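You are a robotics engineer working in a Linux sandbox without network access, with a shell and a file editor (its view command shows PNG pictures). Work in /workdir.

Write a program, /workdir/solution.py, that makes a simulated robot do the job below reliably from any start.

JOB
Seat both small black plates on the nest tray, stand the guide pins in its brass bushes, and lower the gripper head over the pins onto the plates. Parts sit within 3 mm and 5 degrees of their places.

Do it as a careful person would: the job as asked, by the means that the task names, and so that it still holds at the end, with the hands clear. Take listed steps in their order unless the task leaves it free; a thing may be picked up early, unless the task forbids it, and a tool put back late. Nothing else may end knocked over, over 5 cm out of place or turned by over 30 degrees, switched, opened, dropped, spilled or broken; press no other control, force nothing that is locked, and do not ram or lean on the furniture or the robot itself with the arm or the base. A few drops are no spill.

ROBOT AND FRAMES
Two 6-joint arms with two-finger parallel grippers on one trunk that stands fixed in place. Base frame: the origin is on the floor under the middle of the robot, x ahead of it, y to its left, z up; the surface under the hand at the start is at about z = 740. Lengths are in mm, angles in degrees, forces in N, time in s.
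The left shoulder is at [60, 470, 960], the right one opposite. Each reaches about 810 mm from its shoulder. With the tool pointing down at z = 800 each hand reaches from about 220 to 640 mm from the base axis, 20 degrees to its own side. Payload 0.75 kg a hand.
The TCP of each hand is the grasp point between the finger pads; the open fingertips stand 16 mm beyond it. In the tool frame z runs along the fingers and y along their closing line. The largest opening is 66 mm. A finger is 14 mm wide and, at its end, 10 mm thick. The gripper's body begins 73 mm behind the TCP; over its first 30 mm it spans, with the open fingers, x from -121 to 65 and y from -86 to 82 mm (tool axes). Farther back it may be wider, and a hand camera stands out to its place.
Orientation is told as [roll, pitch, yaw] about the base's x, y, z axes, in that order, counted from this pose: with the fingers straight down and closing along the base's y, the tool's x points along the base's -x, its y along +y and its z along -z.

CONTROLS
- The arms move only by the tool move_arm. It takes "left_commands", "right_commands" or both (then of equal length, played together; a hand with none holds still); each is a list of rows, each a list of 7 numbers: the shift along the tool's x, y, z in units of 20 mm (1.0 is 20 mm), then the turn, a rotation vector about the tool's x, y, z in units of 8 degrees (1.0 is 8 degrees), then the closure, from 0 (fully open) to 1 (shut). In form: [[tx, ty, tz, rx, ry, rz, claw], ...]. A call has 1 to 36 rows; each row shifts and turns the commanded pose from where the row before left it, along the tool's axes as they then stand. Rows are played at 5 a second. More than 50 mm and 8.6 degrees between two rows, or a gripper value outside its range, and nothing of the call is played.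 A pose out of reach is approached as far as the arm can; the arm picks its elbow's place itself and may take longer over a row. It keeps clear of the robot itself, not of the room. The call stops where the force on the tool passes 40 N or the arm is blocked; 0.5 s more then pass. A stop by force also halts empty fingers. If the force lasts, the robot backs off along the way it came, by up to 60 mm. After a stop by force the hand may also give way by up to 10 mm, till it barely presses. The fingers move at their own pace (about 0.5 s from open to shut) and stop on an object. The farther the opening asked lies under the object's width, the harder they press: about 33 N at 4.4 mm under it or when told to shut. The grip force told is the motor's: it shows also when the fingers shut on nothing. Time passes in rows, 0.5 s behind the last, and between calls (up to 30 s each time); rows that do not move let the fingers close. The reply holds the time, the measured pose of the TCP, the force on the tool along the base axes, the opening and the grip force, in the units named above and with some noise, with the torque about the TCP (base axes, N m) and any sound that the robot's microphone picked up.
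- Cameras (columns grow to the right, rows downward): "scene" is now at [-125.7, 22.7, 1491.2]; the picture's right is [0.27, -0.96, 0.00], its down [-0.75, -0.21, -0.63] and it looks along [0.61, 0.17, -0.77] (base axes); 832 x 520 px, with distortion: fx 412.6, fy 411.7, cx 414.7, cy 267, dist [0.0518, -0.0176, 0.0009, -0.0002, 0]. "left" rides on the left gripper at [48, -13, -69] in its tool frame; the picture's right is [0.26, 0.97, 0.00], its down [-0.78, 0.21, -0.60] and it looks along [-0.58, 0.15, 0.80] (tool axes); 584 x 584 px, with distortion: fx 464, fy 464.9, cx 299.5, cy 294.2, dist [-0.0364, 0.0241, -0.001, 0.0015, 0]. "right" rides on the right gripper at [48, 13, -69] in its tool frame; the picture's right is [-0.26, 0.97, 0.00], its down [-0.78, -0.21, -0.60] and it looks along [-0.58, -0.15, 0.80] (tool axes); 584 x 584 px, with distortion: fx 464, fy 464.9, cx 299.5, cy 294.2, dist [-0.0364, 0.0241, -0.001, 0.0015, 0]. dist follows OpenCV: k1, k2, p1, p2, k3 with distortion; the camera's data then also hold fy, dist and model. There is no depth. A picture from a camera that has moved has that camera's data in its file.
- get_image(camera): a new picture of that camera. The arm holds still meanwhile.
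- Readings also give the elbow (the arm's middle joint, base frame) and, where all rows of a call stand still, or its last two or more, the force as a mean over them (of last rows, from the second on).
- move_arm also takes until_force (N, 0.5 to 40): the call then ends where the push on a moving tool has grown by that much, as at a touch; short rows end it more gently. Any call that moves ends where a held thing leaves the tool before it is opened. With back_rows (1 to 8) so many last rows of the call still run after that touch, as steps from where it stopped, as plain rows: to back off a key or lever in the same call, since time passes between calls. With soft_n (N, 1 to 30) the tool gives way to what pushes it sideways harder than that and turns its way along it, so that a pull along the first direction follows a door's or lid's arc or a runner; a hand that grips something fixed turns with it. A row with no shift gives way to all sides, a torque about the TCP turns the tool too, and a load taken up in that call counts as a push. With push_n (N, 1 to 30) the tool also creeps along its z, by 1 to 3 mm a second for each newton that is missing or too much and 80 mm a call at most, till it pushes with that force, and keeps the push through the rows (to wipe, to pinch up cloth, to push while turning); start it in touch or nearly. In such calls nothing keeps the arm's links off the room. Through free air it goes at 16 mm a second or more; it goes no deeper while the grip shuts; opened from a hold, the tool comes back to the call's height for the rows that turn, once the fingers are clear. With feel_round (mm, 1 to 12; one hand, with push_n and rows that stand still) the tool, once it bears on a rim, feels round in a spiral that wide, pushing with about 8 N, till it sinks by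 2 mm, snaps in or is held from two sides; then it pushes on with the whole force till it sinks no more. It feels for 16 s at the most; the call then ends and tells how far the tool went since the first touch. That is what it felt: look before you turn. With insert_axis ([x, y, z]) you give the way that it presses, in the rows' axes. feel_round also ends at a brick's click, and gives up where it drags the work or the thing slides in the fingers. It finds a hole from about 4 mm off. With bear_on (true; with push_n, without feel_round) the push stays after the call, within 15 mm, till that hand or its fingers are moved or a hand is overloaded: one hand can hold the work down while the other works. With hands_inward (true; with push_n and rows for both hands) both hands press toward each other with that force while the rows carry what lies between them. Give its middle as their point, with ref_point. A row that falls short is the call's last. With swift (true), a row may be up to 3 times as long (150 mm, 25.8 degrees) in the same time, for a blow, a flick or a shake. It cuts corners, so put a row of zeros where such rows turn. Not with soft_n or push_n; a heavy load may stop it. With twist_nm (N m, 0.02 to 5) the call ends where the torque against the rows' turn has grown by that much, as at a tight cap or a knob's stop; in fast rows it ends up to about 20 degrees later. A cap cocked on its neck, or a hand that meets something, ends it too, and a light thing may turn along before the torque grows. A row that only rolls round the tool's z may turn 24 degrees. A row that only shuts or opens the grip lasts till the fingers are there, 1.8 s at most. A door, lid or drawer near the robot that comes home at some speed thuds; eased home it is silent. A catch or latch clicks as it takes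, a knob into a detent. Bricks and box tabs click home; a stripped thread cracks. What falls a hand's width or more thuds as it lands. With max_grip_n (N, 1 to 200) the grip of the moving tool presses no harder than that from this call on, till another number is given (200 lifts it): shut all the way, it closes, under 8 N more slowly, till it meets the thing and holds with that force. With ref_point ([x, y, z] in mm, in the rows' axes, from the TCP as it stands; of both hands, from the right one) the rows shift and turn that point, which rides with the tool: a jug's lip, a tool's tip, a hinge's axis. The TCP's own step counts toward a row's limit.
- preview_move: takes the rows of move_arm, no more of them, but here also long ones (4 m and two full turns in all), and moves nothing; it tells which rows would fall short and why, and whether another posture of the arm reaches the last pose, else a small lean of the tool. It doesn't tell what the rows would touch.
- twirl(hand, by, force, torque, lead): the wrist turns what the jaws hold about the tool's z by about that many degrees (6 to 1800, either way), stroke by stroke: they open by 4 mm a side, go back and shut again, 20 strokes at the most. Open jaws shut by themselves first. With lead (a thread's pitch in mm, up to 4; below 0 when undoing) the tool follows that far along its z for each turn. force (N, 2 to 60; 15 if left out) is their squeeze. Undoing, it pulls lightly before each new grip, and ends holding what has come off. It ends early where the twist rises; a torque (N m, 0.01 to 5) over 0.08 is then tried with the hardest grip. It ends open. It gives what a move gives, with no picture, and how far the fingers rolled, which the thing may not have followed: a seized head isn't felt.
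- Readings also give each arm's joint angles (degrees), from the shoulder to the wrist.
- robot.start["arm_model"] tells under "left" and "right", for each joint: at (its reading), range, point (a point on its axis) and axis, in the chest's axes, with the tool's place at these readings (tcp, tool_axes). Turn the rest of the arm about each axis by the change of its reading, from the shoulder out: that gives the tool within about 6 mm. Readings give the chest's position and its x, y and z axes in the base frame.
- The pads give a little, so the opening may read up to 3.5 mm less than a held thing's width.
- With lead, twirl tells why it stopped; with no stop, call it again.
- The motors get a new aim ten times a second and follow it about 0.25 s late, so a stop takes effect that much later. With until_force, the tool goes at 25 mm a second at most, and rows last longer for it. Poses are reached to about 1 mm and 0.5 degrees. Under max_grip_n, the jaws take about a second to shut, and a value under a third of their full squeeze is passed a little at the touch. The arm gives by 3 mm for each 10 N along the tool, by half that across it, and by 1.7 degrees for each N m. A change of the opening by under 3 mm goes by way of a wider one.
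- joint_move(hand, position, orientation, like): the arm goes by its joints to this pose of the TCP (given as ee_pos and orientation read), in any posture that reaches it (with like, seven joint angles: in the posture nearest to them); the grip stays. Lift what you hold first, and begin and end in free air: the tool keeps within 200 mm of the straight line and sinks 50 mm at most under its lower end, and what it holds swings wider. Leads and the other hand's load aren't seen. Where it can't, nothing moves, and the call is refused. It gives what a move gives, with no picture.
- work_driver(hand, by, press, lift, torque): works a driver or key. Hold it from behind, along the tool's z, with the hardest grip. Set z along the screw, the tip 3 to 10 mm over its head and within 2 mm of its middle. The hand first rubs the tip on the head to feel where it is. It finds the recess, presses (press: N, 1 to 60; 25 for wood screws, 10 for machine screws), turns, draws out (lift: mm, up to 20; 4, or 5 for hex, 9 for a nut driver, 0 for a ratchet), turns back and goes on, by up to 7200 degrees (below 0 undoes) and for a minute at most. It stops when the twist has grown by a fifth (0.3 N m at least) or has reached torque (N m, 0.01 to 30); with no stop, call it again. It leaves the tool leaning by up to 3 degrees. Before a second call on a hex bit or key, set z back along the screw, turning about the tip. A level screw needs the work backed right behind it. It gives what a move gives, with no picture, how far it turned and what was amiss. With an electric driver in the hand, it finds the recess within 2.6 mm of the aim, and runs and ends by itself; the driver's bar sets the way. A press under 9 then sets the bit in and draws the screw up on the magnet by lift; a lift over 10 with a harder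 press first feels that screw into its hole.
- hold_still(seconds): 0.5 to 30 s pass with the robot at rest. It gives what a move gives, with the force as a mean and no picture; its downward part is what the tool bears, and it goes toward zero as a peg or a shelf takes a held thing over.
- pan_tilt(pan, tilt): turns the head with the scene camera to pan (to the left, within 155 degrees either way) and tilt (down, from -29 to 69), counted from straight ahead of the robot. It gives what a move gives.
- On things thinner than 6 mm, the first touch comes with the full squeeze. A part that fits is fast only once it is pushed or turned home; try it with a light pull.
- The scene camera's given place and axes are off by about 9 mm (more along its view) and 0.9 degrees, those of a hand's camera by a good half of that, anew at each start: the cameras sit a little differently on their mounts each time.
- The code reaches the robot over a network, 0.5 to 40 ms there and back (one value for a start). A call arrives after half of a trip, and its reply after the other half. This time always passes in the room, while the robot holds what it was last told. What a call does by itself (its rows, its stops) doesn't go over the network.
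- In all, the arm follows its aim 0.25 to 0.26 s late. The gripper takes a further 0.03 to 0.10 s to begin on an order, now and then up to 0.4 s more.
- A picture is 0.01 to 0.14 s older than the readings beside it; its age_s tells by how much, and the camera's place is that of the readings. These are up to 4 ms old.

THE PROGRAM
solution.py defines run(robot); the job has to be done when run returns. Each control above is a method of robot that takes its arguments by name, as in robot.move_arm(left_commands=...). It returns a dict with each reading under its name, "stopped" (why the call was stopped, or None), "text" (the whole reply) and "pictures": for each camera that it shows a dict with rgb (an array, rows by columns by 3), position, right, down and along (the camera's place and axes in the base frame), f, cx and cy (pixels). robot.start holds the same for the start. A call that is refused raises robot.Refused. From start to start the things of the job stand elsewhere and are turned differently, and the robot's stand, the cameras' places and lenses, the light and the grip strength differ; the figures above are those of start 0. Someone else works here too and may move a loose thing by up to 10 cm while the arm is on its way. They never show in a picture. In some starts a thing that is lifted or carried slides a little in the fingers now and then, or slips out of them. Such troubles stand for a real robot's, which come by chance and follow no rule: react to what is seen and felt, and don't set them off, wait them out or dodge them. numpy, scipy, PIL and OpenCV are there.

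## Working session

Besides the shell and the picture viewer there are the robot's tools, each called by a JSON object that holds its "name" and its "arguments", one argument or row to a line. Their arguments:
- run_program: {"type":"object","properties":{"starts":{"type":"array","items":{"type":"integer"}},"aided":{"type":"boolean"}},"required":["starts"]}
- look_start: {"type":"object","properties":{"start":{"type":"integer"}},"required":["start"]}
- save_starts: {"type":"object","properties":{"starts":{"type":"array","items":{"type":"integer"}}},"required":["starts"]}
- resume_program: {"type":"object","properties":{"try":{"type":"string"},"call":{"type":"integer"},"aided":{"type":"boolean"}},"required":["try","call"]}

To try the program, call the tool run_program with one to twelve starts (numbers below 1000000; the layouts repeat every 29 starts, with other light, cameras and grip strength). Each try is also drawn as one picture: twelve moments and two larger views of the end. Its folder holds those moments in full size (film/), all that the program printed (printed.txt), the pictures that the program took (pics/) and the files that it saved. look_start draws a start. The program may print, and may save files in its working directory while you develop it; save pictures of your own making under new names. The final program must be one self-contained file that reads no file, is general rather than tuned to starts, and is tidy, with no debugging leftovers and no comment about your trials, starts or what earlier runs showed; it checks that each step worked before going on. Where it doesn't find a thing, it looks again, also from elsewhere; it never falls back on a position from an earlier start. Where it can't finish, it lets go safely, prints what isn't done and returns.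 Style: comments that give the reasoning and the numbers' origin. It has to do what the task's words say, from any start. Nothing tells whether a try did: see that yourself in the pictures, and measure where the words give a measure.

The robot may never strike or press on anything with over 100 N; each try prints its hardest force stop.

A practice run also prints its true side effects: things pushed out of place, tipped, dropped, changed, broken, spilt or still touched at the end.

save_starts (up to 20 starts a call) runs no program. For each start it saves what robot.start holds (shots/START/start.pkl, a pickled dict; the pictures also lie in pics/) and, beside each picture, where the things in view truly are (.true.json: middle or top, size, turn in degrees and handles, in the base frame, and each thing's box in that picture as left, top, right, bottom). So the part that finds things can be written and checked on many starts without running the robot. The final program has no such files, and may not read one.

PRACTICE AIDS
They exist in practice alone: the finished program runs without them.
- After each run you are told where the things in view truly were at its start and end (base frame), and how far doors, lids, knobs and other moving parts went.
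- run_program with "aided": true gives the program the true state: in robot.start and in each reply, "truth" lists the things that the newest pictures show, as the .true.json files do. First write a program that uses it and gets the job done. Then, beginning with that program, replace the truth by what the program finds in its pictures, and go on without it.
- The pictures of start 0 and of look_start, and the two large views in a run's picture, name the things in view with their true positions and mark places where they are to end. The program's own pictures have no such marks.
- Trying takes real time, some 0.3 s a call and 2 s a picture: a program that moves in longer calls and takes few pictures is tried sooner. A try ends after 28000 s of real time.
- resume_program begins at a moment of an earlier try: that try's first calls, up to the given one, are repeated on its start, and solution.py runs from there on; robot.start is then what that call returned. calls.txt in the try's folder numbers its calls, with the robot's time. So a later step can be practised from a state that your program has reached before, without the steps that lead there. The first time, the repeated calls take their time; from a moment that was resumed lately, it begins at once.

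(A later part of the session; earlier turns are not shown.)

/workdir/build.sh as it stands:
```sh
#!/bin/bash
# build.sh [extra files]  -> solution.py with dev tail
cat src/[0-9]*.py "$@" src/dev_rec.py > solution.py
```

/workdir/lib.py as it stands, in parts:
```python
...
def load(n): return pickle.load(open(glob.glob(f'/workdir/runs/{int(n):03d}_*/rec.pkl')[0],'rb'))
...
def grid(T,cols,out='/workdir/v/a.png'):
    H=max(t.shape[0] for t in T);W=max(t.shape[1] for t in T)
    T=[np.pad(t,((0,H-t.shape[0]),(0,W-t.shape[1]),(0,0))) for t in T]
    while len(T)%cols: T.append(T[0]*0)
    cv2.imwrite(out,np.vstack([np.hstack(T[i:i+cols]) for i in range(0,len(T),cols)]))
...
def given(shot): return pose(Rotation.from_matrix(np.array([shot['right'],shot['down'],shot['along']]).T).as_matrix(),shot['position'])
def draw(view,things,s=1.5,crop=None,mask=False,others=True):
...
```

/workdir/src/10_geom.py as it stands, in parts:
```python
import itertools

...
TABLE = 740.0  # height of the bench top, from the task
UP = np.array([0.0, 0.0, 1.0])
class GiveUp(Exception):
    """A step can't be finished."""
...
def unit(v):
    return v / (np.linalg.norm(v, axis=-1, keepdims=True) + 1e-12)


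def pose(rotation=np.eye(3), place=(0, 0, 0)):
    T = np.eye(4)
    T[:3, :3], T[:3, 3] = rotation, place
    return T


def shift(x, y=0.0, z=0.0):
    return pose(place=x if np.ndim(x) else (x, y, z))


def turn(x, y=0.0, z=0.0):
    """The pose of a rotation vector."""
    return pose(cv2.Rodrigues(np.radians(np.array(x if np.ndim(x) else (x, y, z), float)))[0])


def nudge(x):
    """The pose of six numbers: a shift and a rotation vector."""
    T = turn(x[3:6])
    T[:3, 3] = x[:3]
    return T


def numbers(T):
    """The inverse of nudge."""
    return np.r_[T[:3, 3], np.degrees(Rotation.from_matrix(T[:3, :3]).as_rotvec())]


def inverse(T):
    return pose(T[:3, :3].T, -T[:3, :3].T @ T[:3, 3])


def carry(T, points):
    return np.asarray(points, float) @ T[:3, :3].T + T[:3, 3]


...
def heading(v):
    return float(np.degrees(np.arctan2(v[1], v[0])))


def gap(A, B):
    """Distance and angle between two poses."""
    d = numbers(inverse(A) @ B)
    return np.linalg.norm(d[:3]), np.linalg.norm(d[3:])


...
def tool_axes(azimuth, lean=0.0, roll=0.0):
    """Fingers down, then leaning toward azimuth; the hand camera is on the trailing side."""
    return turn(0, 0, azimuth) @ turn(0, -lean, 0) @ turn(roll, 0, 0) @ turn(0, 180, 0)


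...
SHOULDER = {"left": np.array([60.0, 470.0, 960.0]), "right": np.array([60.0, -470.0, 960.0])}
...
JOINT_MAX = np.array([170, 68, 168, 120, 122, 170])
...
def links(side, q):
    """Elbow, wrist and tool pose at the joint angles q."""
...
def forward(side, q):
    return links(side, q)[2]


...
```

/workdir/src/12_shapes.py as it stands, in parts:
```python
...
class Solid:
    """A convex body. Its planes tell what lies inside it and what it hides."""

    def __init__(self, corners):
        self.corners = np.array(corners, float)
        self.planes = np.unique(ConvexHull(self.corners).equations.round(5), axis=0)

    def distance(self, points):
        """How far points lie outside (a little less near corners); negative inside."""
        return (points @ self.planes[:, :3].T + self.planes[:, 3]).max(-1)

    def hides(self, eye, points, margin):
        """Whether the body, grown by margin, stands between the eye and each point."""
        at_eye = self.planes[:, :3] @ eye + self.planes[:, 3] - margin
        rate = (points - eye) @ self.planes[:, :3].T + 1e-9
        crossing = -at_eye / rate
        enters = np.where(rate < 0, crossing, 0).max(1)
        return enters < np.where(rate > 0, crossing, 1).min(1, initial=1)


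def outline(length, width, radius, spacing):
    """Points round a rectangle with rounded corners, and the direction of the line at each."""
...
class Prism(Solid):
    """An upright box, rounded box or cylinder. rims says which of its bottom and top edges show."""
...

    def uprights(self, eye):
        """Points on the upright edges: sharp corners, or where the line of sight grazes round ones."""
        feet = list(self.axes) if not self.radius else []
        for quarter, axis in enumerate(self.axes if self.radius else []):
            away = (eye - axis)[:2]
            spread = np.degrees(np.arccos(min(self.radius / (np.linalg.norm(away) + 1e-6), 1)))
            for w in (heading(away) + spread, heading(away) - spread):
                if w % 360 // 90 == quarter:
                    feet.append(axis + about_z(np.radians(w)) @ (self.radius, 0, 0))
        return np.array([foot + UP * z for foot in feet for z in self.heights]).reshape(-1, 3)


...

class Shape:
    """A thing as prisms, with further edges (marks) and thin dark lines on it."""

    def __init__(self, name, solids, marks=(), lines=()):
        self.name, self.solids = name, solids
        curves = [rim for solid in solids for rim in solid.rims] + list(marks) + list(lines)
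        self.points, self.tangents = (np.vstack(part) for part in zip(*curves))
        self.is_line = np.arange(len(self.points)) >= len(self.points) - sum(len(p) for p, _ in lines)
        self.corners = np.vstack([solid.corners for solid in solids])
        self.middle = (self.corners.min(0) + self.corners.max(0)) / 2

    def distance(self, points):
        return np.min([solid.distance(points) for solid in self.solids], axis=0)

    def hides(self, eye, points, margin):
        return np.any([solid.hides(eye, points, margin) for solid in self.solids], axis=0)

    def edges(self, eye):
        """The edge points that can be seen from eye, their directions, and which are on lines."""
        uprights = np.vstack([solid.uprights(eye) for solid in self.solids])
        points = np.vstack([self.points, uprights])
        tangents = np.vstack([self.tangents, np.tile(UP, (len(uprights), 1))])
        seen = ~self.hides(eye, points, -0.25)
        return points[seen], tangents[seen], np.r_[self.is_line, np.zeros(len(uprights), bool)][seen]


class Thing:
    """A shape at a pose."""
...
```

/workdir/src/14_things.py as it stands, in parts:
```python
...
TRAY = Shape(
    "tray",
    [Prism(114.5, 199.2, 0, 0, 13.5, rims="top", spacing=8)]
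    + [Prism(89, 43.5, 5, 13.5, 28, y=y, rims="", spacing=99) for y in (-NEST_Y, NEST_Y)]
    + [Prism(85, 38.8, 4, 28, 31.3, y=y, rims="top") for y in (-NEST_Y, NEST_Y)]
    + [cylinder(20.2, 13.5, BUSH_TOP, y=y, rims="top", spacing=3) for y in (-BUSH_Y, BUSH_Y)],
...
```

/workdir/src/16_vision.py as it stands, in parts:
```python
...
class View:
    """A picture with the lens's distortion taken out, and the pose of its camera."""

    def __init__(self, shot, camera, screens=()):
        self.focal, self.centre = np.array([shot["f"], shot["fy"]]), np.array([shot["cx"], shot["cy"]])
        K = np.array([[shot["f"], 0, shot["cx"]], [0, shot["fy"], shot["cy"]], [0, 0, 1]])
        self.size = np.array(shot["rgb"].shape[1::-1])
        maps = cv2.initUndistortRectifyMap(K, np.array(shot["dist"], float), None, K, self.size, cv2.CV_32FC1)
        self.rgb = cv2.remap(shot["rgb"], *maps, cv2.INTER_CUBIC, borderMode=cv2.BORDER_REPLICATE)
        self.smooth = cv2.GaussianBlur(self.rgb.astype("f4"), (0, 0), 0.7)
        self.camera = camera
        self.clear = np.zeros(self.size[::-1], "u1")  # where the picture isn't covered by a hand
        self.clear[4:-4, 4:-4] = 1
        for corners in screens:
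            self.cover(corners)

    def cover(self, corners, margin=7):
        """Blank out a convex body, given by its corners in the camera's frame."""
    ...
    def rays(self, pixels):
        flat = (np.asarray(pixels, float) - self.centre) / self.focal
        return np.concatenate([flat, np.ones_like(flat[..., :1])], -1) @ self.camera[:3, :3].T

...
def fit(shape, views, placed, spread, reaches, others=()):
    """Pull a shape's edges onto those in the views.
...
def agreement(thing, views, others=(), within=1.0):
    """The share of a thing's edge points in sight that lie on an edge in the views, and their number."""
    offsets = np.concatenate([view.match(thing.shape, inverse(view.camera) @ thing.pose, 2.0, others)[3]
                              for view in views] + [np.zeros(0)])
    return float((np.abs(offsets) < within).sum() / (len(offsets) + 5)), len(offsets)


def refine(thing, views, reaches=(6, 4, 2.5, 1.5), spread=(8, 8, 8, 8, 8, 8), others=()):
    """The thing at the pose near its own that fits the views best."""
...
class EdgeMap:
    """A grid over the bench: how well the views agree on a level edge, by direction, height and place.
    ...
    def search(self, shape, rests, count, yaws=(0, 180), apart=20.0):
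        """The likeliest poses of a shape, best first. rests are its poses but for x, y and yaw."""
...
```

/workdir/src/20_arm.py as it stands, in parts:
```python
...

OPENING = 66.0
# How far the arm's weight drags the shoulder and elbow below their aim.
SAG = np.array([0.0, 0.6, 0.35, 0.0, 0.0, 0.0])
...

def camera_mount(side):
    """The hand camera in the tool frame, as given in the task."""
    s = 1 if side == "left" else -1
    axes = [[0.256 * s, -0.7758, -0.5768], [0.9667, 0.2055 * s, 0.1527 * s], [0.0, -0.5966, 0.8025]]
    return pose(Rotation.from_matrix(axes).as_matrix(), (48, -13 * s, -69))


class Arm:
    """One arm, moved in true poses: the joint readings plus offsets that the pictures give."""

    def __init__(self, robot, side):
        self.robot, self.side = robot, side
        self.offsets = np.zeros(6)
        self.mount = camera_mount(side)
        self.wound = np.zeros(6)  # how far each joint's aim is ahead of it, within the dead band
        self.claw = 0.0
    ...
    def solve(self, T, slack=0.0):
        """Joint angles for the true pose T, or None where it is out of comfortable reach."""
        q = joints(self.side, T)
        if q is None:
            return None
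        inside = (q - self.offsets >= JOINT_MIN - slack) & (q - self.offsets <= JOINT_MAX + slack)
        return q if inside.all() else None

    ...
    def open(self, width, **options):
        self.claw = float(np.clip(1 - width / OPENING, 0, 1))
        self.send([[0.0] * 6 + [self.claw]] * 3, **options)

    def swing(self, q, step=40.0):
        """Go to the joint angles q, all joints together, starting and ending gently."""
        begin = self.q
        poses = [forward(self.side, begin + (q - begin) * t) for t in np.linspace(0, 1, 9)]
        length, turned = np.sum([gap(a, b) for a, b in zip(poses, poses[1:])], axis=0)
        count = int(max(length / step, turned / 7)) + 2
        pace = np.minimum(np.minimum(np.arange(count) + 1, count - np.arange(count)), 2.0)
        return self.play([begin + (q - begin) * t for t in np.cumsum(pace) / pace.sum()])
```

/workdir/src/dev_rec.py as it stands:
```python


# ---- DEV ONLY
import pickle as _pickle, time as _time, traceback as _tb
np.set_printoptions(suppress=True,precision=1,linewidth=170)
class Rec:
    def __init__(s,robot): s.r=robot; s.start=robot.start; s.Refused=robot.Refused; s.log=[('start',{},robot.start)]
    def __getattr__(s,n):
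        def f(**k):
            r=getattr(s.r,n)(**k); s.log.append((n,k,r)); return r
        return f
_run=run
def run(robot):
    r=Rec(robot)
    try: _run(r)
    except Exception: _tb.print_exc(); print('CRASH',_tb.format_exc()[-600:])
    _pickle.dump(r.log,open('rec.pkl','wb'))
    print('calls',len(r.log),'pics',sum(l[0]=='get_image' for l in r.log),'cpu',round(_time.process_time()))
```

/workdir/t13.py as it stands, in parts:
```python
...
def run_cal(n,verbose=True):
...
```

{"name": "run_program", "arguments": {
  "starts": [0],
  "aided": true
}}

```text
start 0: the program ran to its end; ended at 431 s after 180 calls; force stops 0; side effects: none; picture: runs/011_start0/film.png
truly, at the start (base frame, mm): small black plate middle [563.0, 62.0, 744.0], turned -99.0 degrees; guide pin middle [277.0, 21.0, 792.0], turned -91.0 degrees; small black plate middle [345.0, -114.0, 752.0], turned -159.0 degrees; guide pin middle [327.0, 20.0, 792.0], turned -91.0 degrees; gripper head middle [567.0, 254.0, 793.0], turned 59.0 degrees; red plug middle [392.0, 401.0, 746.0], turned -90.0 degrees; nest tray middle [315.0, 190.0, 757.0], turned -90.0 degrees; blue plug middle [324.0, 401.0, 746.0], turned -90.0 degrees; parking stand middle [556.0, 193.0, 761.0], turned -90.0 degrees; pin block middle [302.0, 21.0, 752.0], turned -91.0 degrees; case middle [301.0, -176.0, 748.0], turned -106.0 degrees; yellow plug middle [256.0, 401.0, 746.0], turned -90.0 degrees; red plug middle [426.0, 491.0, 746.0], turned -90.0 degrees; blue plug middle [358.0, 491.0, 746.0], turned -90.0 degrees; yellow plug middle [290.0, 491.0, 746.0], turned -90.0 degrees; ribbed rest middle [455.0, 65.0, 748.0], turned -90.0 degrees
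truly, at the end (base frame, mm): small black plate middle [563.0, 62.0, 744.0], turned -99.0 degrees; guide pin middle [277.0, 21.0, 792.0], turned -91.0 degrees; small black plate middle [345.0, -114.0, 752.0], turned -159.0 degrees; guide pin middle [327.0, 20.0, 792.0], turned -91.0 degrees; gripper head middle [567.0, 254.0, 793.0], turned 59.0 degrees; nest tray middle [315.0, 190.0, 757.0], turned -90.0 degrees; red plug middle [392.0, 401.0, 746.0], turned -90.0 degrees; blue plug middle [324.0, 401.0, 746.0], turned -90.0 degrees; yellow plug middle [256.0, 401.0, 746.0], turned -90.0 degrees; blue plug middle [358.0, 491.0, 746.0], turned -90.0 degrees; parking stand middle [556.0, 193.0, 761.0], turned -90.0 degrees; red plug middle [426.0, 491.0, 746.0], turned -90.0 degrees; yellow plug middle [290.0, 491.0, 746.0], turned -90.0 degrees; ribbed rest middle [455.0, 65.0, 748.0], turned -90.0 degrees; pin block middle [302.0, 21.0, 752.0], turned -91.0 degrees; case middle [301.0, -176.0, 748.0], turned -106.0 degrees
rot .8x1 mean [  0  -1  -7  -1   9 -79] sd [ 4  3 27 11 30 25]
rot .8/8 mean [  0   1   4   0  -2 -82] sd [ 6  3 16 10 16 17]
rot .8/32 mean [  1  -6   1   0   1 -96] sd [ 6  7  7 15 18 32]
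rot .2x1 mean [ -1   2  -4  -1   0 -20] sd [ 2  7  6  4  5 23]
rot 3x1 mean [   2   -2    1   -1    1 -301] sd [ 6  4  3 13 10 30]
tr 3x1 mean [-47   4  -6   1   1 -48] sd [7 6 7 3 2 7]
tr 3/8 mean [-53  -2  -6   1   7 -54] sd [10  5 10  2 10 12]
tr 3/32 mean [-53   7  -6   1   3 -52] sd [10  8  8  2  7  9]
tr .8x1 mean [-13  -2   1   1   2 -14] sd [11  4  3  2  5 11]
tr 3 uf mean [-51   6  -3   0   0 -52] sd [10  7  7  0  4  9]
calls 181 pics 0 cpu 2
```

```bash
cd /workdir
cat > t15.py <<'E'
from lib import *
import json
TR={}
for s in range(40):
    D={}
    for f in glob.glob(f'shots/{s}/pics/*.true.json'):
        j=json.load(open(f)); j=j if isinstance(j,list) else j['things']
        for t in j:
            if 'size' in t: D[(t['name'],tuple(t['centre']))]=t
    TR.setdefault(s%29,{}).update(D)
pickle.dump(TR,open('truth.pkl','wb'))
for s,D in TR.items():
    c=[np.array(t['centre']) for t in D.values() if t['name']=='nest tray'][0]
    out=f'{s} tray {c[0]:.0f},{c[1]:.0f}'
    for n,a in(('small black plate','P'),('gripper head','H'),('pin block','B'),('ribbed rest','R'),('parking stand','S'),('case','C')):
        out+=' '+a+''.join('(%d,%d'%tuple((t['centre']-c)[:2])+(',%d y%d t%d'%(t['centre'][2]-740,t['yaw']%180,t['tilt']) if a in'PH' else ' y%d'%(t['yaw']%180) if a=='B' else '')+')' for t in D.values() if t['name']==n)
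    print(out)
E
python t15.py
```

```text
0 tray 315,190 P(248,-128,4 y81 t0)(30,-304,12 y21 t22) H(252,64,53 y59 t0) B(-13,-169 y89) R(140,-125) S(241,3) C(-14,-366)(125,-345)
1 tray 315,140 P(125,37,4 y159 t0)(184,-203,18 y18 t2)(185,-203,18 y18 t2) H(300,18,53 y90 t0)(300,19,53 y90 t0) B(-6,-162 y109) R(152,-176) S(274,-38) C(5,-345)
2 tray 365,240 P(163,-79,20 y79 t0)(153,-258,4 y119 t0) H(227,47,49 y163 t4) B(16,-146 y94) R(156,-119) S(177,57) C(149,-361)(245,-290)
3 tray 365,190 P(145,-41,12 y1 t10)(139,-281,12 y67 t10) H(241,-92,53 y102 t0) B(-3,-158 y101) R(134,-136) S(233,-38) C(119,-387)
4 tray 315,140 P(138,54,4 y52 t0)(253,-133,4 y74 t0) H(313,20,45 y85 t0) B(23,-220 y100) R(140,-125) S(240,5) C(5,-345)(125,-345)
5 tray 315,240 P(152,-13,6 y69 t5)(115,-241,4 y96 t0) H(348,-37,49 y113 t6) B(-3,-179 y82) R(154,-123) S(276,-31) C(5,-345)(125,-345)
6 tray 365,90 P(-22,-299,13 y0 t11)(165,-250,4 y102 t0) H(170,97,45 y68 t0) B(-14,-171 y95) R(140,-125) S(240,5) C(-28,-379)(125,-345)
7 tray 315,40 P(221,-175,13 y70 t11)(64,-270,12 y14 t10)(221,-174,13 y70 t11)(64,-269,12 y14 t10) H(150,75,45 y99 t0) B(24,-160 y95) R(152,-130)(152,-129) S(240,5) C(72,-365)(-32,-306)(73,-365)
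8 tray 365,190 P(135,-225,15 y153 t15)(134,24,4 y137 t0) H(321,18,45 y78 t0) B(-31,-165 y65) R(122,-148) S(240,5) C(5,-345)(125,-345)
9 tray 365,190 P(144,-1,20 y86 t0)(155,-110,15 y9 t19) H(345,-58,20 y23 t90) B(13,-206 y104) R(141,-40) S C(5,-345)(125,-345)
10 tray 365,90 P(107,-141,14 y4 t24)(225,-189,4 y105 t0) H(331,111,20 y154 t90) B(-26,-154 y73) R(145,-97) S(238,5) C(5,-345)(125,-345)
11 tray 315,190 P(241,-149,4 y152 t0)(123,-222,12 y59 t20) H(163,131,20 y32 t90) B(-9,-206 y70) R(131,-121) S(240,5) C(5,-345)(125,-345)
12 tray 365,190 P(101,39,17 y175 t3)(-34,-276,13 y39 t11) H(317,35,48 y123 t5) B(-22,-170 y69) R(130,-19) S(257,51) C(-10,-351)
13 tray 315,140 P(129,-55,12 y83 t22)(210,-197,12 y156 t22) H(323,-5,49 y151 t5) B(-11,-177 y99) R(141,-151) S(249,-23) C(5,-345)(125,-345)
14 tray 315,240 P(143,-274,12 y147 t10)(156,55,4 y32 t0) H(350,-28,45 y107 t0) B(9,-165 y99) R(140,-125) S C(114,-364)(227,-324)
15 tray 365,190 P(144,-106,20 y90 t0)(199,-173,15 y100 t13) H(196,64,49 y168 t5) B(31,-195 y91) R(144,-146) S(241,38) C(5,-345)(125,-345)
16 tray 365,90 P(222,-198,4 y9 t0)(-31,-315,12 y29 t22) H(167,81,49 y149 t5) B(-23,-154 y76) R(140,-125) S(207,40) C(-58,-390)(125,-345)
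17 tray 315,140 P(148,21,4 y146 t0)(119,-245,4 y54 t0) H(345,19,45 y57 t0) B(17,-153 y89) R(140,-125) S(240,5) C(5,-345)
18 tray 315,140 P(131,-152,19 y142 t4)(110,-260,4 y89 t0) H(349,-16,45 y86 t0) B(0,-171 y121) R(148,-116) S C(5,-345)(104,-342)
19 tray 365,90 P(137,3,4 y137 t0)(128,-300,12 y50 t22) H(255,-159,45 y69 t0) B(-17,-189 y97) R(140,-125) S(240,5) C(5,-345)(111,-378)
20 tray 315,140 P(193,-276,13 y146 t12)(129,9,12 y112 t22) H(309,-66,49 y26 t5) B(9,-219 y66) R(123,-95) S(254,-35) C(5,-345)(184,-361)
21 tray 315,90 P(140,1,4 y62 t0)(97,-308,12 y7 t11) H(310,-171,45 y5 t0) B(15,-154 y91) R(140,-125) S(240,5) C(5,-345)(143,-389)
22 tray 415,140 P(129,-22,20 y102 t0)(58,-245,4 y81 t0) H(261,16,53 y63 t0) B(12,-164 y81) R(138,-14) S C(5,-345)(125,-345)
23 tray 315,240 P(269,-137,4 y21 t0)(-5,-275,12 y122 t22) H(205,-250,45 y5 t0) B(25,-172 y82) R(140,-125) S(240,5) C(2,-348)(125,-345)
24 tray 315,140 P(210,-135,20 y23 t0)(-13,-263,13 y11 t11) H(247,17,20 y58 t90) B(-1,-159 y66) R(184,-153) S(145,76) C(10,-341)(125,-345)
25 tray 315,140 P(137,-82,20 y91 t0)(230,-196,4 y16 t0) H(81,-250,45 y5 t0) B(27,-151 y92) R(137,-122) S(240,5) C(5,-345)(125,-345)
26 tray 315,40 P(269,-138,4 y81 t0)(108,-252,4 y108 t0) H(125,28,20 y126 t90) B(-2,-165 y88) R(140,-125) S(223,13) C(5,-345)(125,-345)
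27 tray 315,90 P(127,29,4 y15 t0)(64,-262,4 y0 t0) H(317,53,45 y37 t0) B(11,-163 y95) R(140,-125) S(240,5) C(5,-345)(125,-345)
28 tray 365,90 P(120,-12,6 y161 t2)(175,-133,16 y157 t19) H(343,107,20 y147 t90) B(-25,-218 y127) R(132,-131) S(240,5) C(5,-345)
```

```bash
cd /workdir; python - <<'E'
import re
s=open('src/12_shapes.py').read()
s=s.replace('''    """A convex body. Its planes tell what lies inside it and what it hides."""

''','''    """A convex body. Its planes tell what lies inside it and what it hides."""
    rims = ()

''')
s=s.replace('''    def distance(self, points):
        """How far points lie outside (a little less near corners); negative inside."""
        return (points @ self.planes[:, :3].T + self.planes[:, 3]).max(-1)

''','''    def uprights(self, eye):
        return np.zeros((0, 3))

''')
s=s.replace('''    def distance(self, points):
        return np.min([solid.distance(points) for solid in self.solids], axis=0)

''','')
s=s.replace('''    def distance(self, points):
        return self.shape.distance(carry(inverse(self.pose), points))

''','')
s=s.replace('''class Shape:''','''def segment(a, b, count):
    a, b = np.array(a, float), np.array(b, float)
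    return np.linspace(a, b, count + 2)[1:-1], np.tile(unit(b - a), (count, 1))


def lattice(low, high, spacing):
    """Points that fill a box."""
    steps = [np.linspace(a, b, int(np.ceil(abs(b - a) / spacing)) + 1) for a, b in zip(low, high)]
    return np.array(list(itertools.product(*steps)))


class Shape:''')
open('src/12_shapes.py','w').write(s)
E
cat > src/18_hand.py <<'E'


# ---------------------------------------------------------------- the hand, in the tool frame

OPENING = 66.0
FINGERTIP = 16.0
PAD_X = 3.7  # the middle of the fingertips lies this far toward the camera


def finger_section(z, width, side):
    """A finger's corners at one z. It is a wedge, measured in the hand cameras' pictures."""
    back = FINGERTIP - max(z, -40.0)
    return [(x, side * (width / 2 + y), z) for x in (-1.2 - 0.35 * back, 8.6 + 0.22 * back)
            for y in (0.0, 1.9 + 0.45 * back)]


def fingers(width):
    """The two fingers, with the edges that stand out against the bench in the hand's own pictures."""
    solids, edges = [], []
    for side in (1, -1):
        solids.append(Solid([c for z in (FINGERTIP, -40, -73) for c in finger_section(z, width, side)]))
        y, z = width / 2 - 0.15, FINGERTIP - 0.15
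        edges += [segment((8.6, side * y, z), (-1.2, side * y, z), 10),
                  segment((-1.2, side * y, z), (-11.7, side * (y + 3), z - 30), 25),
                  segment((8.6, side * (y + 1.9), z), (12.6, side * (y + 10.9), z - 20), 20)]
    return solids, Shape("fingers", [Solid(np.eye(4)[:, :3])], edges)


def finger_points(width):
    sections = np.array([finger_section(z, width, side) for side in (1, -1) for z in range(16, -73, -6)])
    return np.vstack([sections, (sections + np.roll(sections, 1, 1)) / 2, (sections + np.roll(sections, 2, 1)) / 2]
                     ).reshape(-1, 3)


# Within the spans that the task gives: the rail, the bracket on one side of it, the camera
# on the other, and the wrist behind them.
HAND_BOXES = [((-30, -86, -112), (30, 86, -73)), ((-121, -32, -130), (-30, 32, -73)),
              ((30, -28, -100), (67, 28, -58)), ((-40, -40, -235), (40, 40, -112))]
HAND_POINTS = np.vstack([lattice(low, high, 18) for low, high in HAND_BOXES])


def camera_mount(side):
    """The hand camera, as given in the task."""
    s = 1 if side == "left" else -1
    axes = [[0.256 * s, -0.7758, -0.5768], [0.9667, 0.2055 * s, 0.1527 * s], [0.0, -0.5966, 0.8025]]
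    return pose(Rotation.from_matrix(axes).as_matrix(), (48, -13 * s, -69))
E
python - <<'E'
s=open('/workdir/src/20_arm.py').read()
a=s.index('def camera_mount'); b=s.index('class Arm')
s=s[:a]+s[b:]; s=s.replace('OPENING = 66.0\n','')
open('/workdir/src/20_arm.py','w').write(s)
E
cat > t16.py <<'E'
from t13 import *
V,t,A,P=run_cal(8,False); T=[]
for i in (1,2,3,17,18,19):
    v=V[i]; v.clear[:]=1
    for s in fingers(v.width)[0]: v.cover(carry(inverse(v.mount),s.corners))
    T.append((255*(draw(v,[],0.7,mask=True)/255.)**.6).astype('u1'))
grid(T,3)
# platform edge in the scene picture
v=V[0]
for uv in((400,357),(600,360),(800,363),(150,352),(222,400),(630,400),(100,358),(730,365)):
    r=v.rays(uv); print(uv,[ (v.camera[:3,3]+r*(z-v.camera[2,3])/r[2])[:2].round() for z in(740,830)])
cv2.imwrite('v/b.png',cv2.resize((255*(v.rgb[...,::-1]/255.)**.6).astype('u1'),None,fx=1.5,fy=1.5))
E
python t16.py
```

```text
(400, 357) [array([228.,  58.]), array([186.,  52.])]
(600, 360) [array([ 246., -412.]), array([ 202., -362.])]
(800, 363) [array([ 263., -877.]), array([ 217., -771.])]
(150, 352) [array([208., 656.]), array([169., 578.])]
(222, 400) [array([107., 437.]), array([ 80., 385.])]
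(630, 400) [array([ 155., -450.]), array([ 122., -395.])]
(100, 358) [array([187., 765.]), array([150., 674.])]
(730, 365) [array([ 250., -710.]), array([ 205., -625.])]
```

View /workdir/v/a.png

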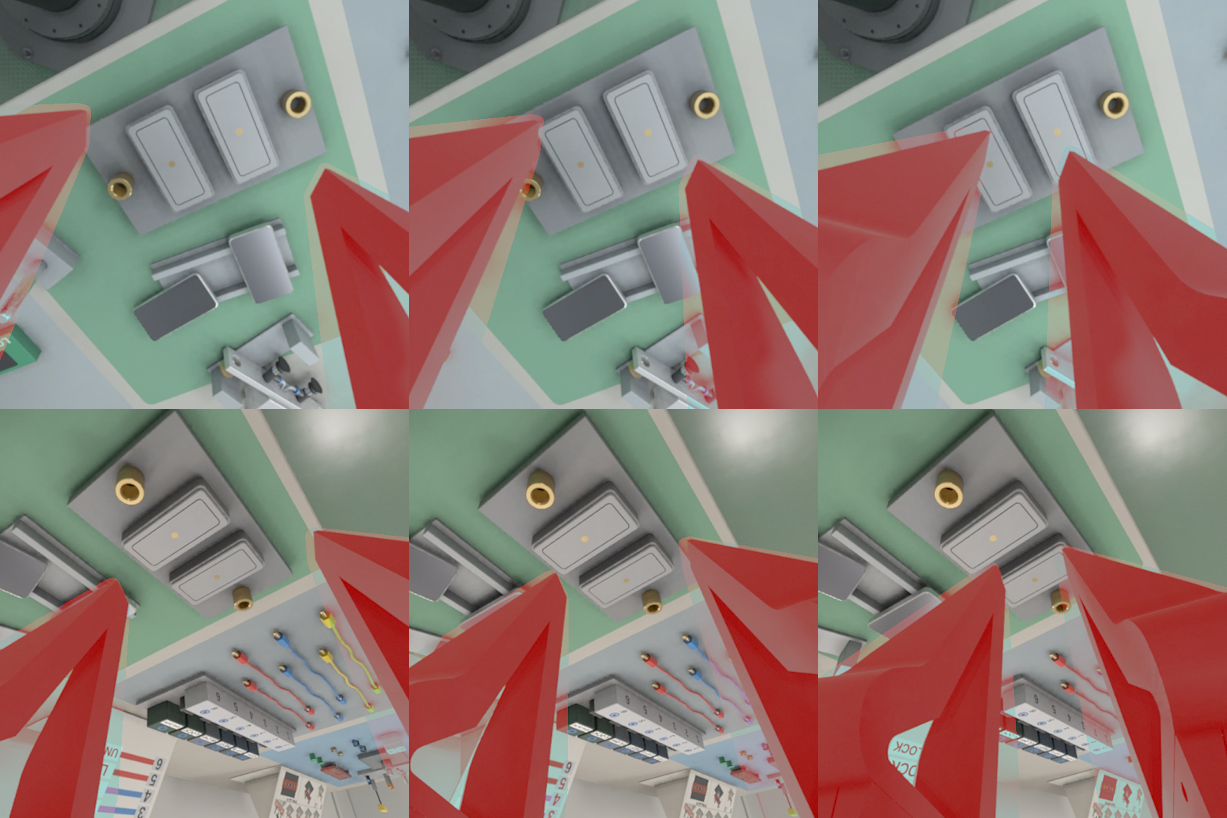

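View /workdir/v/b.png

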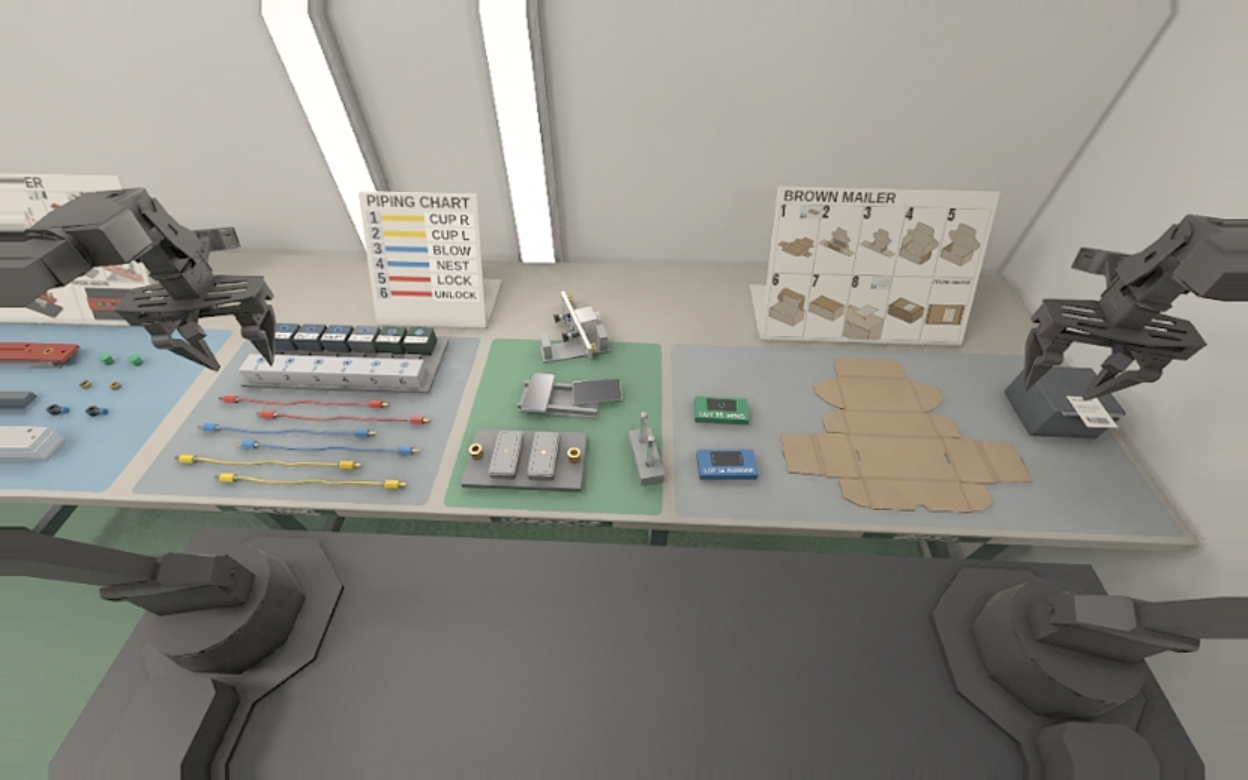

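```bash
cd /workdir; cat > t17.py <<'E'
from t13 import *
V,t,A,P=run_cal(8,False); v=V[0]; tray=Thing(TRAY,shift(365,190,740))
m=EdgeMap([v],(220,-100,TABLE-12),(520,350,TABLE+52)); F=m.search(TRAY,[shift(0,0,TABLE+dz) for dz in(-16,0,16)],1); f=refine(F[0],[v],(3,2,1.5),[20]*3+[5]*3)
print(numbers(f.pose)); 
c=given(P[0][1]); v.camera=c; x,_=fit(TRAY,[v],lambda x:[inverse(c@nudge(x))@shift(f.pose[:3,3])],[6,6,9,.6,.6,.6],(3,2,1.5)); v.camera=shift(np.array([365,190,740])-f.pose[:3,3])@c@nudge(x)
for n,uv in(('sign',(375,322)),('sign',(485,326)),('back',(502,280)),('mailer',(763,338)),('mailer',(963,344)),('mback',(750,286)),('panel',(238,390)),('panel',(432,392)),('panel',(450,338)),('plug',(428,421)),('plug',(405,485)),('front',(560,519)),('card',(782,437)),('card',(815,388))):
    r=v.rays(np.array(uv)/1.5); print(n,(v.camera[:3,3]+r*(740-v.camera[2,3])/r[2])[:2].round()-[365,190])
r=v.rays(np.array((477,195))/1.5)
for x in(720,760,800): print(v.camera[:3,3]+r*(x-v.camera[0,3])/r[0]-[365,190,740])
E
python t17.py
```

```text
[355.32 196.33 747.65  -0.69   0.12   0.17]
sign [345. 395.]
sign [343. 150.]
back [507. 146.]
mailer [ 333. -450.]
mailer [ 334. -867.]
mback [ 511. -442.]
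panel [136. 590.]
panel [149. 210.]
panel [302. 216.]
plug [ 78. 197.]
plug [-57. 196.]
front [-107.  -72.]
card [  73. -451.]
card [ 195. -533.]
[355.   104.5  295.27]
[395.   118.75 273.65]
[435.   132.99 252.03]
```

```bash
cd /workdir; cat > src/30_room.py <<'E'


# ---------------------------------------------------------------- keeping clear of things

FAR = 2000.0
# What stands round the work area, as boxes (x from, x to, y from, y to, height) from the tray's
# middle, measured in the scene picture: two signs, the wall, the valve panel and its leads.
FURNITURE = [(340, FAR, 145, FAR, 320), (328, FAR, -FAR, -440, 320), (540, FAR, -FAR, FAR, 900),
             (130, 320, 200, FAR, 65), (-FAR, 130, 188, FAR, 18)]
PLATFORM = (200.0, 95.0)  # the robot's own deck: its front edge, and its height over the bench


class Relief:
    """The height of what stands on the bench, on a grid. A hand is free while it stays above it."""
    CELL, LOW, HIGH = 2.0, np.array([0.0, -800.0]), np.array([1000.0, 800.0])

    def __init__(self, tray_place, things):
        self.height = np.full(self.cells(self.HIGH)[::-1], TABLE, "f4")
        self.grown = {}
        for x0, x1, y0, y1, height in FURNITURE:
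            self.add(lattice((x0, y0, height), (x1, y1, height), 3 * FAR) + (*tray_place[:2], TABLE))
        self.add(lattice((-FAR, -FAR, TABLE), (PLATFORM[0], FAR, TABLE + PLATFORM[1]), 3 * FAR))
        for shoulder in SHOULDER.values():
            self.add(outline(250, 250, 125, 40)[0] + shoulder + 60 * UP)
        for thing in things:
            for solid in thing.shape.solids:
                self.add(carry(thing.pose, solid.corners))

    def cells(self, points):
        return np.round((points[..., :2] - self.LOW) / self.CELL).astype("i4")

    def add(self, corners):
        inside = cv2.fillConvexPoly(np.zeros(self.height.shape, "u1"), cv2.convexHull(self.cells(corners)), 1) > 0
        self.height[inside] = np.maximum(self.height[inside], corners[:, 2].max())

    def under(self, points, margin):
        """The greatest height within margin of each point."""
        if margin not in self.grown:
            size = 2 * round(margin / self.CELL) + 1
            self.grown[margin] = cv2.dilate(self.height, cv2.getStructuringElement(cv2.MORPH_ELLIPSE, (size, size)))
        cells = np.clip(self.cells(points), 0, np.array(self.height.shape[::-1]) - 1)
        return self.grown[margin][cells[..., 1], cells[..., 0]]

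    def clearance(self, points, margin):
        return float((points[..., 2] - self.under(points, margin)).min())


def arm_points(side, q, cloud):
    """The hand's cloud at these joint angles, and points along the underside of the forearm."""
    elbow, wrist, tool = links(side, q)
    return np.vstack([carry(tool, cloud), np.linspace(wrist, elbow, 8)[:-2] - 40 * UP])


def route(arm, begin, end, relief, cloud):
    """Joint angles to pass on a free way from begin to end, or None.

    Raising the shoulder, and folding the elbow if need be, lifts the hand from any posture.
    The first and last stretch may be as tight as the ends are.
    """
    def room(q, margin):
        return relief.clearance(arm_points(arm.side, q, cloud), margin)

    def free(a, b, margin, least):
        count = int(np.abs(b - a) @ (1, 1, 1, 0.4, 0.4, 0.25)) + 2
        return all(room(q, margin) >= least for q in np.linspace(a, b, count))

    def raised(q):
        least = min(room(q, 6) - 2, 6)
        options = [q + (0, -lift, fold * lift, 0, -fold * lift / 2, 0) for lift in (0, 3, 6, 10, 15, 22, 30)
                   for fold in ((0, 1) if lift else (0,))]
        return [o for o in options if o[2] < JOINT_MAX[2] and room(o, 16) >= 16 and free(q, o, 6, least)]

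    ways = itertools.product(raised(begin), raised(end))
    for a, b in sorted(ways, key=lambda way: np.abs(way[0] - begin).sum() + np.abs(way[1] - end).sum()):
        if free(a, b, 16, 16):
            return [q for q, apart in ((a, a - begin), (b, b - end)) if apart.any()] + [end]
    return None
E
cat > src/40_cell.py <<'E'


# ---------------------------------------------------------------- looking, and calibrating on the tray

# Out to the sides, where an idle arm is out of the other's way and of the scene camera's.
PARKED = {"left": shift(330, 520, 1020) @ tool_axes(10), "right": shift(330, -520, 1020) @ tool_axes(-10)}
# Until the bench is surveyed, anything may stand on it as high as a pin, and the arms may be 4 cm off.
UNSURVEYED = Shape("unknown", [Prism(1500, 2000, 0, 0, 125, spacing=FAR)])
# The tray is seen from these sides: azimuth from the arm's own, lean, distance.
TRAY_VIEWS = [(0, -10, 300), (70, -20, 330), (-70, -20, 330), (0, 20, 250), (35, 10, 420), (-35, -5, 210)]


class Cell:
    """The robot, and what it knows of the bench."""

    def __init__(self, robot):
        self.robot = robot
        self.arms = {side: Arm(robot, side) for side in SHOULDER}
        self.tray, self.things = None, []

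    def relief(self, without=()):
        things = [thing for thing in self.things + [self.tray] if thing not in without]
        return Relief(self.tray.pose[:3, 3], things)

    def picture(self, arm):
        view = View(self.robot.get_image(camera=arm.side)["pictures"][arm.side], np.eye(4))
        view.arm, view.reading, view.width = arm, arm.reading, arm.width
        return self.aim(view)

    @staticmethod
    def aim(view):
        """Give a hand's view its camera pose and finger mask from the arm's present calibration."""
        view.camera = forward(view.arm.side, view.reading + view.arm.offsets) @ view.arm.mount
        view.uncover()
        for finger in fingers(view.width)[0]:
            view.cover(carry(inverse(view.arm.mount), finger.corners))
        return view

    def travel(self, arm, goal, load=None):
        """Move a hand, with the thing that it holds, to a pose by a free way."""
        for other in self.arms.values():
            if other is not arm and gap(other.tool, PARKED[other.side])[0] > 80 and goal is not PARKED[arm.side]:
                self.travel(other, PARKED[other.side])
        cloud = np.vstack([HAND_POINTS, finger_points(arm.width)] + ([load.cloud] if load else []))
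        end = arm.solve(goal, slack=8)
        way = None if end is None else route(arm, arm.q, end, self.relief(), cloud)
        if way is None:
            raise GiveUp("the %s arm finds no free way" % arm.side)
        for q in way:
            if not arm.swing(q):
                raise GiveUp("the %s arm was stopped on its way: %s" % (arm.side, arm.reply["stopped"]))

    def viewpoint(self, arm, target, distance, azimuth, lean):
        """The free tool pose nearest to these wishes that shows target clear of the fingers."""
        relief, cloud = self.relief(), np.vstack([HAND_POINTS, finger_points(OPENING)])
        sight = carry(pose(arm.mount[:3, :3]), unit(np.array([0, -0.22, 1])))
        azimuth += heading(target - SHOULDER[arm.side])
        wishes = itertools.product(range(-180, 180, 10), range(-30, 46, 5), (1, 1.2, 1.5, 1.9))
        for spin, tilt, far in sorted(wishes, key=lambda w: 0.3 * abs(w[0]) + abs(w[1] - lean) + 100 * w[2]):
            axes = tool_axes(azimuth + spin, tilt)
            T = shift(target - carry(axes, arm.mount[:3, 3] + sight * distance * far)) @ axes
            q = arm.solve(T)
            if q is not None and abs(q[3]) < 60 and relief.clearance(arm_points(arm.side, q, cloud), 24) > 20:
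                return T
        return None

    def look(self, arm, target, distance, azimuth=0.0, lean=-10.0):
        """A list with the hand's view of target; empty if it can't be seen from anywhere."""
        T = self.viewpoint(arm, np.array(target, float), distance, azimuth, lean)
        if T is None:
            return []
        self.travel(arm, T)
        return [self.picture(arm)]

    def find_tray(self):
        """Find the tray roughly with the scene camera, which is up to 3 cm off on the bench."""
        for pan, tilt in ((3, 50), (20, 55), (-15, 55), (10, 42)):
            self.robot.pan_tilt(pan=pan, tilt=tilt)
            shot = self.robot.get_image(camera="scene")["pictures"]["scene"]
            axes = Rotation.from_matrix(np.array([shot["right"], shot["down"], shot["along"]]).T).as_matrix()
            view = View(shot, pose(axes, shot["position"]))
            edges = EdgeMap([view], (220, -300, TABLE - 12), (620, 400, TABLE + 52))
            guesses = edges.search(TRAY, [shift(0, 0, TABLE + dz) for dz in (-16, 0, 16)], 5, yaws=(-90, 90))
            best = max((refine(guess, [view], (3, 2, 1.5), (15, 15, 15, 2, 2, 5)) for guess in guesses),
                       key=lambda thing: thing.score)
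            if best.score > 0.55:
                eye, middle = view.camera[:3, 3], best.middle
                place = eye + (middle - eye) * (TABLE + TRAY.middle[2] - eye[2]) / (middle[2] - eye[2])
                self.tray = Thing(TRAY, shift(*place[:2], TABLE) @ turn(0, 0, heading(best.pose[:3, 0])))
                return
        raise GiveUp("the nest tray was not found")

    def sight_tray(self, view):
        """The camera's pose in the tray's frame, and its covariance; None if the tray doesn't show well."""
        middle, yaw = self.tray.middle, heading(self.tray.pose[:3, 0])
        edges = EdgeMap([view], middle - (70, 70, 45), middle + (70, 70, 65))
        guesses = edges.search(TRAY, [shift(0, 0, TABLE + dz) for dz in range(-40, 41, 8)], 3, (yaw - 10, yaw + 12))
        fits = [refine(guess, [view], (10, 6, 4, 2.5, 1.5), (20, 20, 20, 5, 5, 5)) for guess in guesses]
        best = max(fits, key=lambda thing: thing.score, default=None)
        if best is None or best.score < 0.7 or agreement(best, [view])[1] < 150:
            return None
        _, covariance = fit(TRAY, [view], lambda x: [inverse(view.camera @ nudge(x)) @ best.pose],
                            (20, 20, 20, 5, 5, 5), (1.5,))
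        return inverse(best.pose) @ view.camera, covariance

    def sight_fingers(self, arm, views):
        """The camera's mount as the open fingers show it, and its covariance."""
        bare = [copy.copy(view) for view in views]
        for view in bare:
            view.uncover()
        shape = fingers(np.mean([view.width for view in views]))[1]
        x, covariance = fit(shape, bare, lambda x: [inverse(arm.mount @ nudge(x))] * len(bare),
                            (4, 4, 4, 0.5, 0.5, 0.5), (20, 12, 6, 3, 2))
        return arm.mount @ nudge(x), covariance

    def adjust(self, sightings, mounts):
        """Solve for the joints' offsets, the cameras' mounts and the tray's pose."""
        # As the task has it: the joints are degrees off, the cameras millimetres, and more along their view.
        spread = np.r_[20, 20, 0.7, 0.05, 0.05, 2, [2, 2, 2, 2, 2, 2, 3, 3, 5, 0.4, 0.4, 0.4] * 2]
        noise = np.diag([0.4, 0.4, 0.4, 0.08, 0.08, 0.08]) ** 2  # readings come in tenths of a degree

        def unpack(x):
            parts = dict(zip(self.arms, x[6:].reshape(2, 2, 6)))
            return (self.tray.pose @ nudge(x[:6]), {side: part[0] for side, part in parts.items()},
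                    {side: camera_mount(side) @ nudge(part[1]) for side, part in parts.items()})

        def weighed(seen, covariance, expected):
            return np.linalg.solve(np.linalg.cholesky(covariance + noise), numbers(inverse(seen) @ expected))

        def misses(x):
            tray, offsets, mount = unpack(x)
            return np.concatenate(
                [weighed(tray @ camera, covariance, forward(side, reading + offsets[side]) @ mount[side])
                 for side, reading, camera, covariance in sightings]
                + [weighed(*mounts[side], mount[side]) for side in mounts] + [x / spread])

        tray, offsets, mount = unpack(least_squares(misses, 0 * spread, x_scale=spread, loss="soft_l1", f_scale=2).x)
        self.tray = Thing(TRAY, tray)
        for side, arm in self.arms.items():
            arm.offsets, arm.mount = offsets[side], mount[side]

    def calibrate(self):
        """See the tray from several sides with each hand. Returns the views."""
        views, sightings, mounts = [], [], {}
        for arm in self.arms.values():
            own, seen = [], 0
            for attempt, (azimuth, lean, distance) in enumerate(TRAY_VIEWS * 2):
                if attempt >= len(TRAY_VIEWS) and seen >= 5:
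                    break
                for view in self.look(arm, self.tray.middle, distance, azimuth + 20 * (attempt // 6), lean):
                    own.append(view)
                    sighting = self.sight_tray(view)
                    if sighting:
                        seen += 1
                        sightings.append((arm.side, view.reading, *sighting))
                        self.adjust(sightings, mounts)
            if seen < 3:
                raise GiveUp("the %s hand's camera doesn't see the tray well enough" % arm.side)
            mounts[arm.side] = self.sight_fingers(arm, own)
            self.adjust(sightings, mounts)
            views += own + self.overlook(arm)
        return [self.aim(view) for view in views]

    def overlook(self, arm, azimuth=0.0):
        """Views of that side of the bench which the arm reaches."""
        side = 1 if arm.side == "left" else -1
        spots = [(400, 0), (560, 0), (640, 190), (480, 260), (380, 220)]
        return [view for i, (x, y) in enumerate(spots)
                for view in self.look(arm, (x, side * y, TABLE), 340, azimuth + (-1) ** i * 25, -15)]
E
python - <<'E'
import re
p='/workdir/src/16_vision.py'; s=open(p).read()
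s=s.replace("def __init__(self, shot, camera, screens=()):","def __init__(self, shot, camera):")
s=s.replace('''        self.clear = np.zeros(self.size[::-1], "u1")  # where the picture isn't covered by a hand
        self.clear[4:-4, 4:-4] = 1
        for corners in screens:
            self.cover(corners)
''','''        self.uncover()

    def uncover(self):
        self.clear = np.zeros(self.size[::-1], "u1")  # where the picture isn't covered by a hand
        self.clear[4:-4, 4:-4] = 1
''')
open(p,'w').write(s)
p='/workdir/src/10_geom.py'; s=open(p).read()
s=s.replace("import itertools","import copy\nimport itertools"); open(p,'w').write(s)
p='/workdir/src/20_arm.py'; s=open(p).read()
s=s.replace("np.cumsum(pace) / pace.sum()])","np.cumsum(pace) / pace.sum()], rest=2)"); open(p,'w').write(s)
E
cat > exp_survey.py <<'E'

def run(robot):
    cell=Cell(robot)
    for s,a in cell.arms.items(): a.swing(a.solve(PARKED[s]))
    cell.find_tray(); print('scene tray',numbers(cell.tray.pose))
    cell.things=[Thing(UNSURVEYED,shift(0,0,TABLE))]
    views=cell.calibrate()
    print('tray',numbers(cell.tray.pose),len(views))
    for s,a in cell.arms.items(): print(s,a.offsets,numbers(inverse(camera_mount(s))@a.mount))
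    import pickle; pickle.dump((cell.tray.pose,{s:(a.offsets,a.mount) for s,a in cell.arms.items()}),open('cal.pkl','wb'))
E
./build.sh exp_survey.py
```

```text
(no output)
```

{"name": "run_program", "arguments": {
  "starts": [0],
  "aided": true
}}

```text
start 0: the program ran to its end; ended at 125 s after 49 calls; force stops 0; side effects: none; picture: runs/012_start0/film.png
truly, at the start (base frame, mm): small black plate middle [563.0, 62.0, 744.0], turned -99.0 degrees; guide pin middle [277.0, 21.0, 792.0], turned -91.0 degrees; small black plate middle [345.0, -114.0, 752.0], turned -159.0 degrees; guide pin middle [327.0, 20.0, 792.0], turned -91.0 degrees; gripper head middle [567.0, 254.0, 793.0], turned 59.0 degrees; red plug middle [392.0, 401.0, 746.0], turned -90.0 degrees; nest tray middle [315.0, 190.0, 757.0], turned -90.0 degrees; blue plug middle [324.0, 401.0, 746.0], turned -90.0 degrees; parking stand middle [556.0, 193.0, 761.0], turned -90.0 degrees; pin block middle [302.0, 21.0, 752.0], turned -91.0 degrees; case middle [301.0, -176.0, 748.0], turned -106.0 degrees; yellow plug middle [256.0, 401.0, 746.0], turned -90.0 degrees; red plug middle [426.0, 491.0, 746.0], turned -90.0 degrees; blue plug middle [358.0, 491.0, 746.0], turned -90.0 degrees; yellow plug middle [290.0, 491.0, 746.0], turned -90.0 degrees; ribbed rest middle [455.0, 65.0, 748.0], turned -90.0 degrees
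truly, at the end (base frame, mm): small black plate middle [563.0, 62.0, 744.0], turned -99.0 degrees; guide pin middle [277.0, 21.0, 792.0], turned -91.0 degrees; small black plate middle [345.0, -114.0, 752.0], turned -159.0 degrees; guide pin middle [327.0, 20.0, 792.0], turned -91.0 degrees; gripper head middle [567.0, 254.0, 793.0], turned 59.0 degrees; case middle [301.0, -176.0, 748.0], turned -106.0 degrees; brown mailer left inner wall middle [353.0, -289.0, 741.0], turned to -0.0 degrees (shut 90.0, open 0.0); brown mailer left wall top middle [353.0, -320.0, 741.0], turned to -0.0 degrees (shut 90.0, open 0.0); case middle [440.0, -155.0, 748.0], turned -92.0 degrees; brown mailer left outer wall middle [353.0, -352.0, 741.0], turned to -0.0 degrees (shut 90.0, open 0.0); blue plug middle [358.0, 491.0, 746.0], turned -90.0 degrees; brown mailer left front ear middle [280.0, -365.0, 741.0], turned to -0.0 degrees (shut 90.0, open 0.0); yellow plug middle [290.0, 491.0, 746.0], turned -90.0 degrees; red plug middle [426.0, 491.0, 746.0], turned -90.0 degrees; brown mailer left back ear middle [426.0, -365.0, 741.0], turned to 0.0 degrees (shut 90.0, open 0.0); blue plug middle [324.0, 401.0, 746.0], turned -90.0 degrees
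truly, parts that move: brown mailer right outer wall turns from 90 (shut) to 0 (open) degrees: -0 at the start, -0 to -0 on the way, -0 at the end; brown mailer right front ear turns from 90 (shut) to 0 (open) degrees: -0 at the start, -0 to -0 on the way, -0 at the end; brown mailer front wall turns from 90 (shut) to 0 (open) degrees: 0 at the start, 0 to 0 on the way, 0 at the end; brown mailer right wall top turns from 90 (shut) to 0 (open) degrees: -0 at the start, -0 to -0 on the way, -0 at the end; brown mailer right back ear turns from 90 (shut) to 0 (open) degrees: 0 at the start, 0 to 0 on the way, 0 at the end; brown mailer back wall turns from 90 (shut) to 0 (open) degrees: -0 at the start, -0 to -0 on the way, -0 at the end; brown mailer right inner wall turns from 90 (shut) to 0 (open) degrees: -0 at the start, -0 to -0 on the way, -0 at the end; brown mailer left front ear turns from 90 (shut) to 0 (open) degrees: -0 at the start, -0 to -0 on the way, -0 at the end
scene tray [322.7 198.1 740.    0.    0.   -0.5]
tray [320.9 193.2 742.3   0.3  -0.6   0.5] 22
left [-1.8 -0.5 -0.2  3.3  0.4  3.3] [-1.4  1.1  5.8 -0.1 -0.  -0.1]
right [-0.3 -0.6  0.3  1.6 -2.3  0. ] [-5.   4.9 -9.1  0.1 -0.2 -0.2]
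calls 50 pics 23 cpu 46
```

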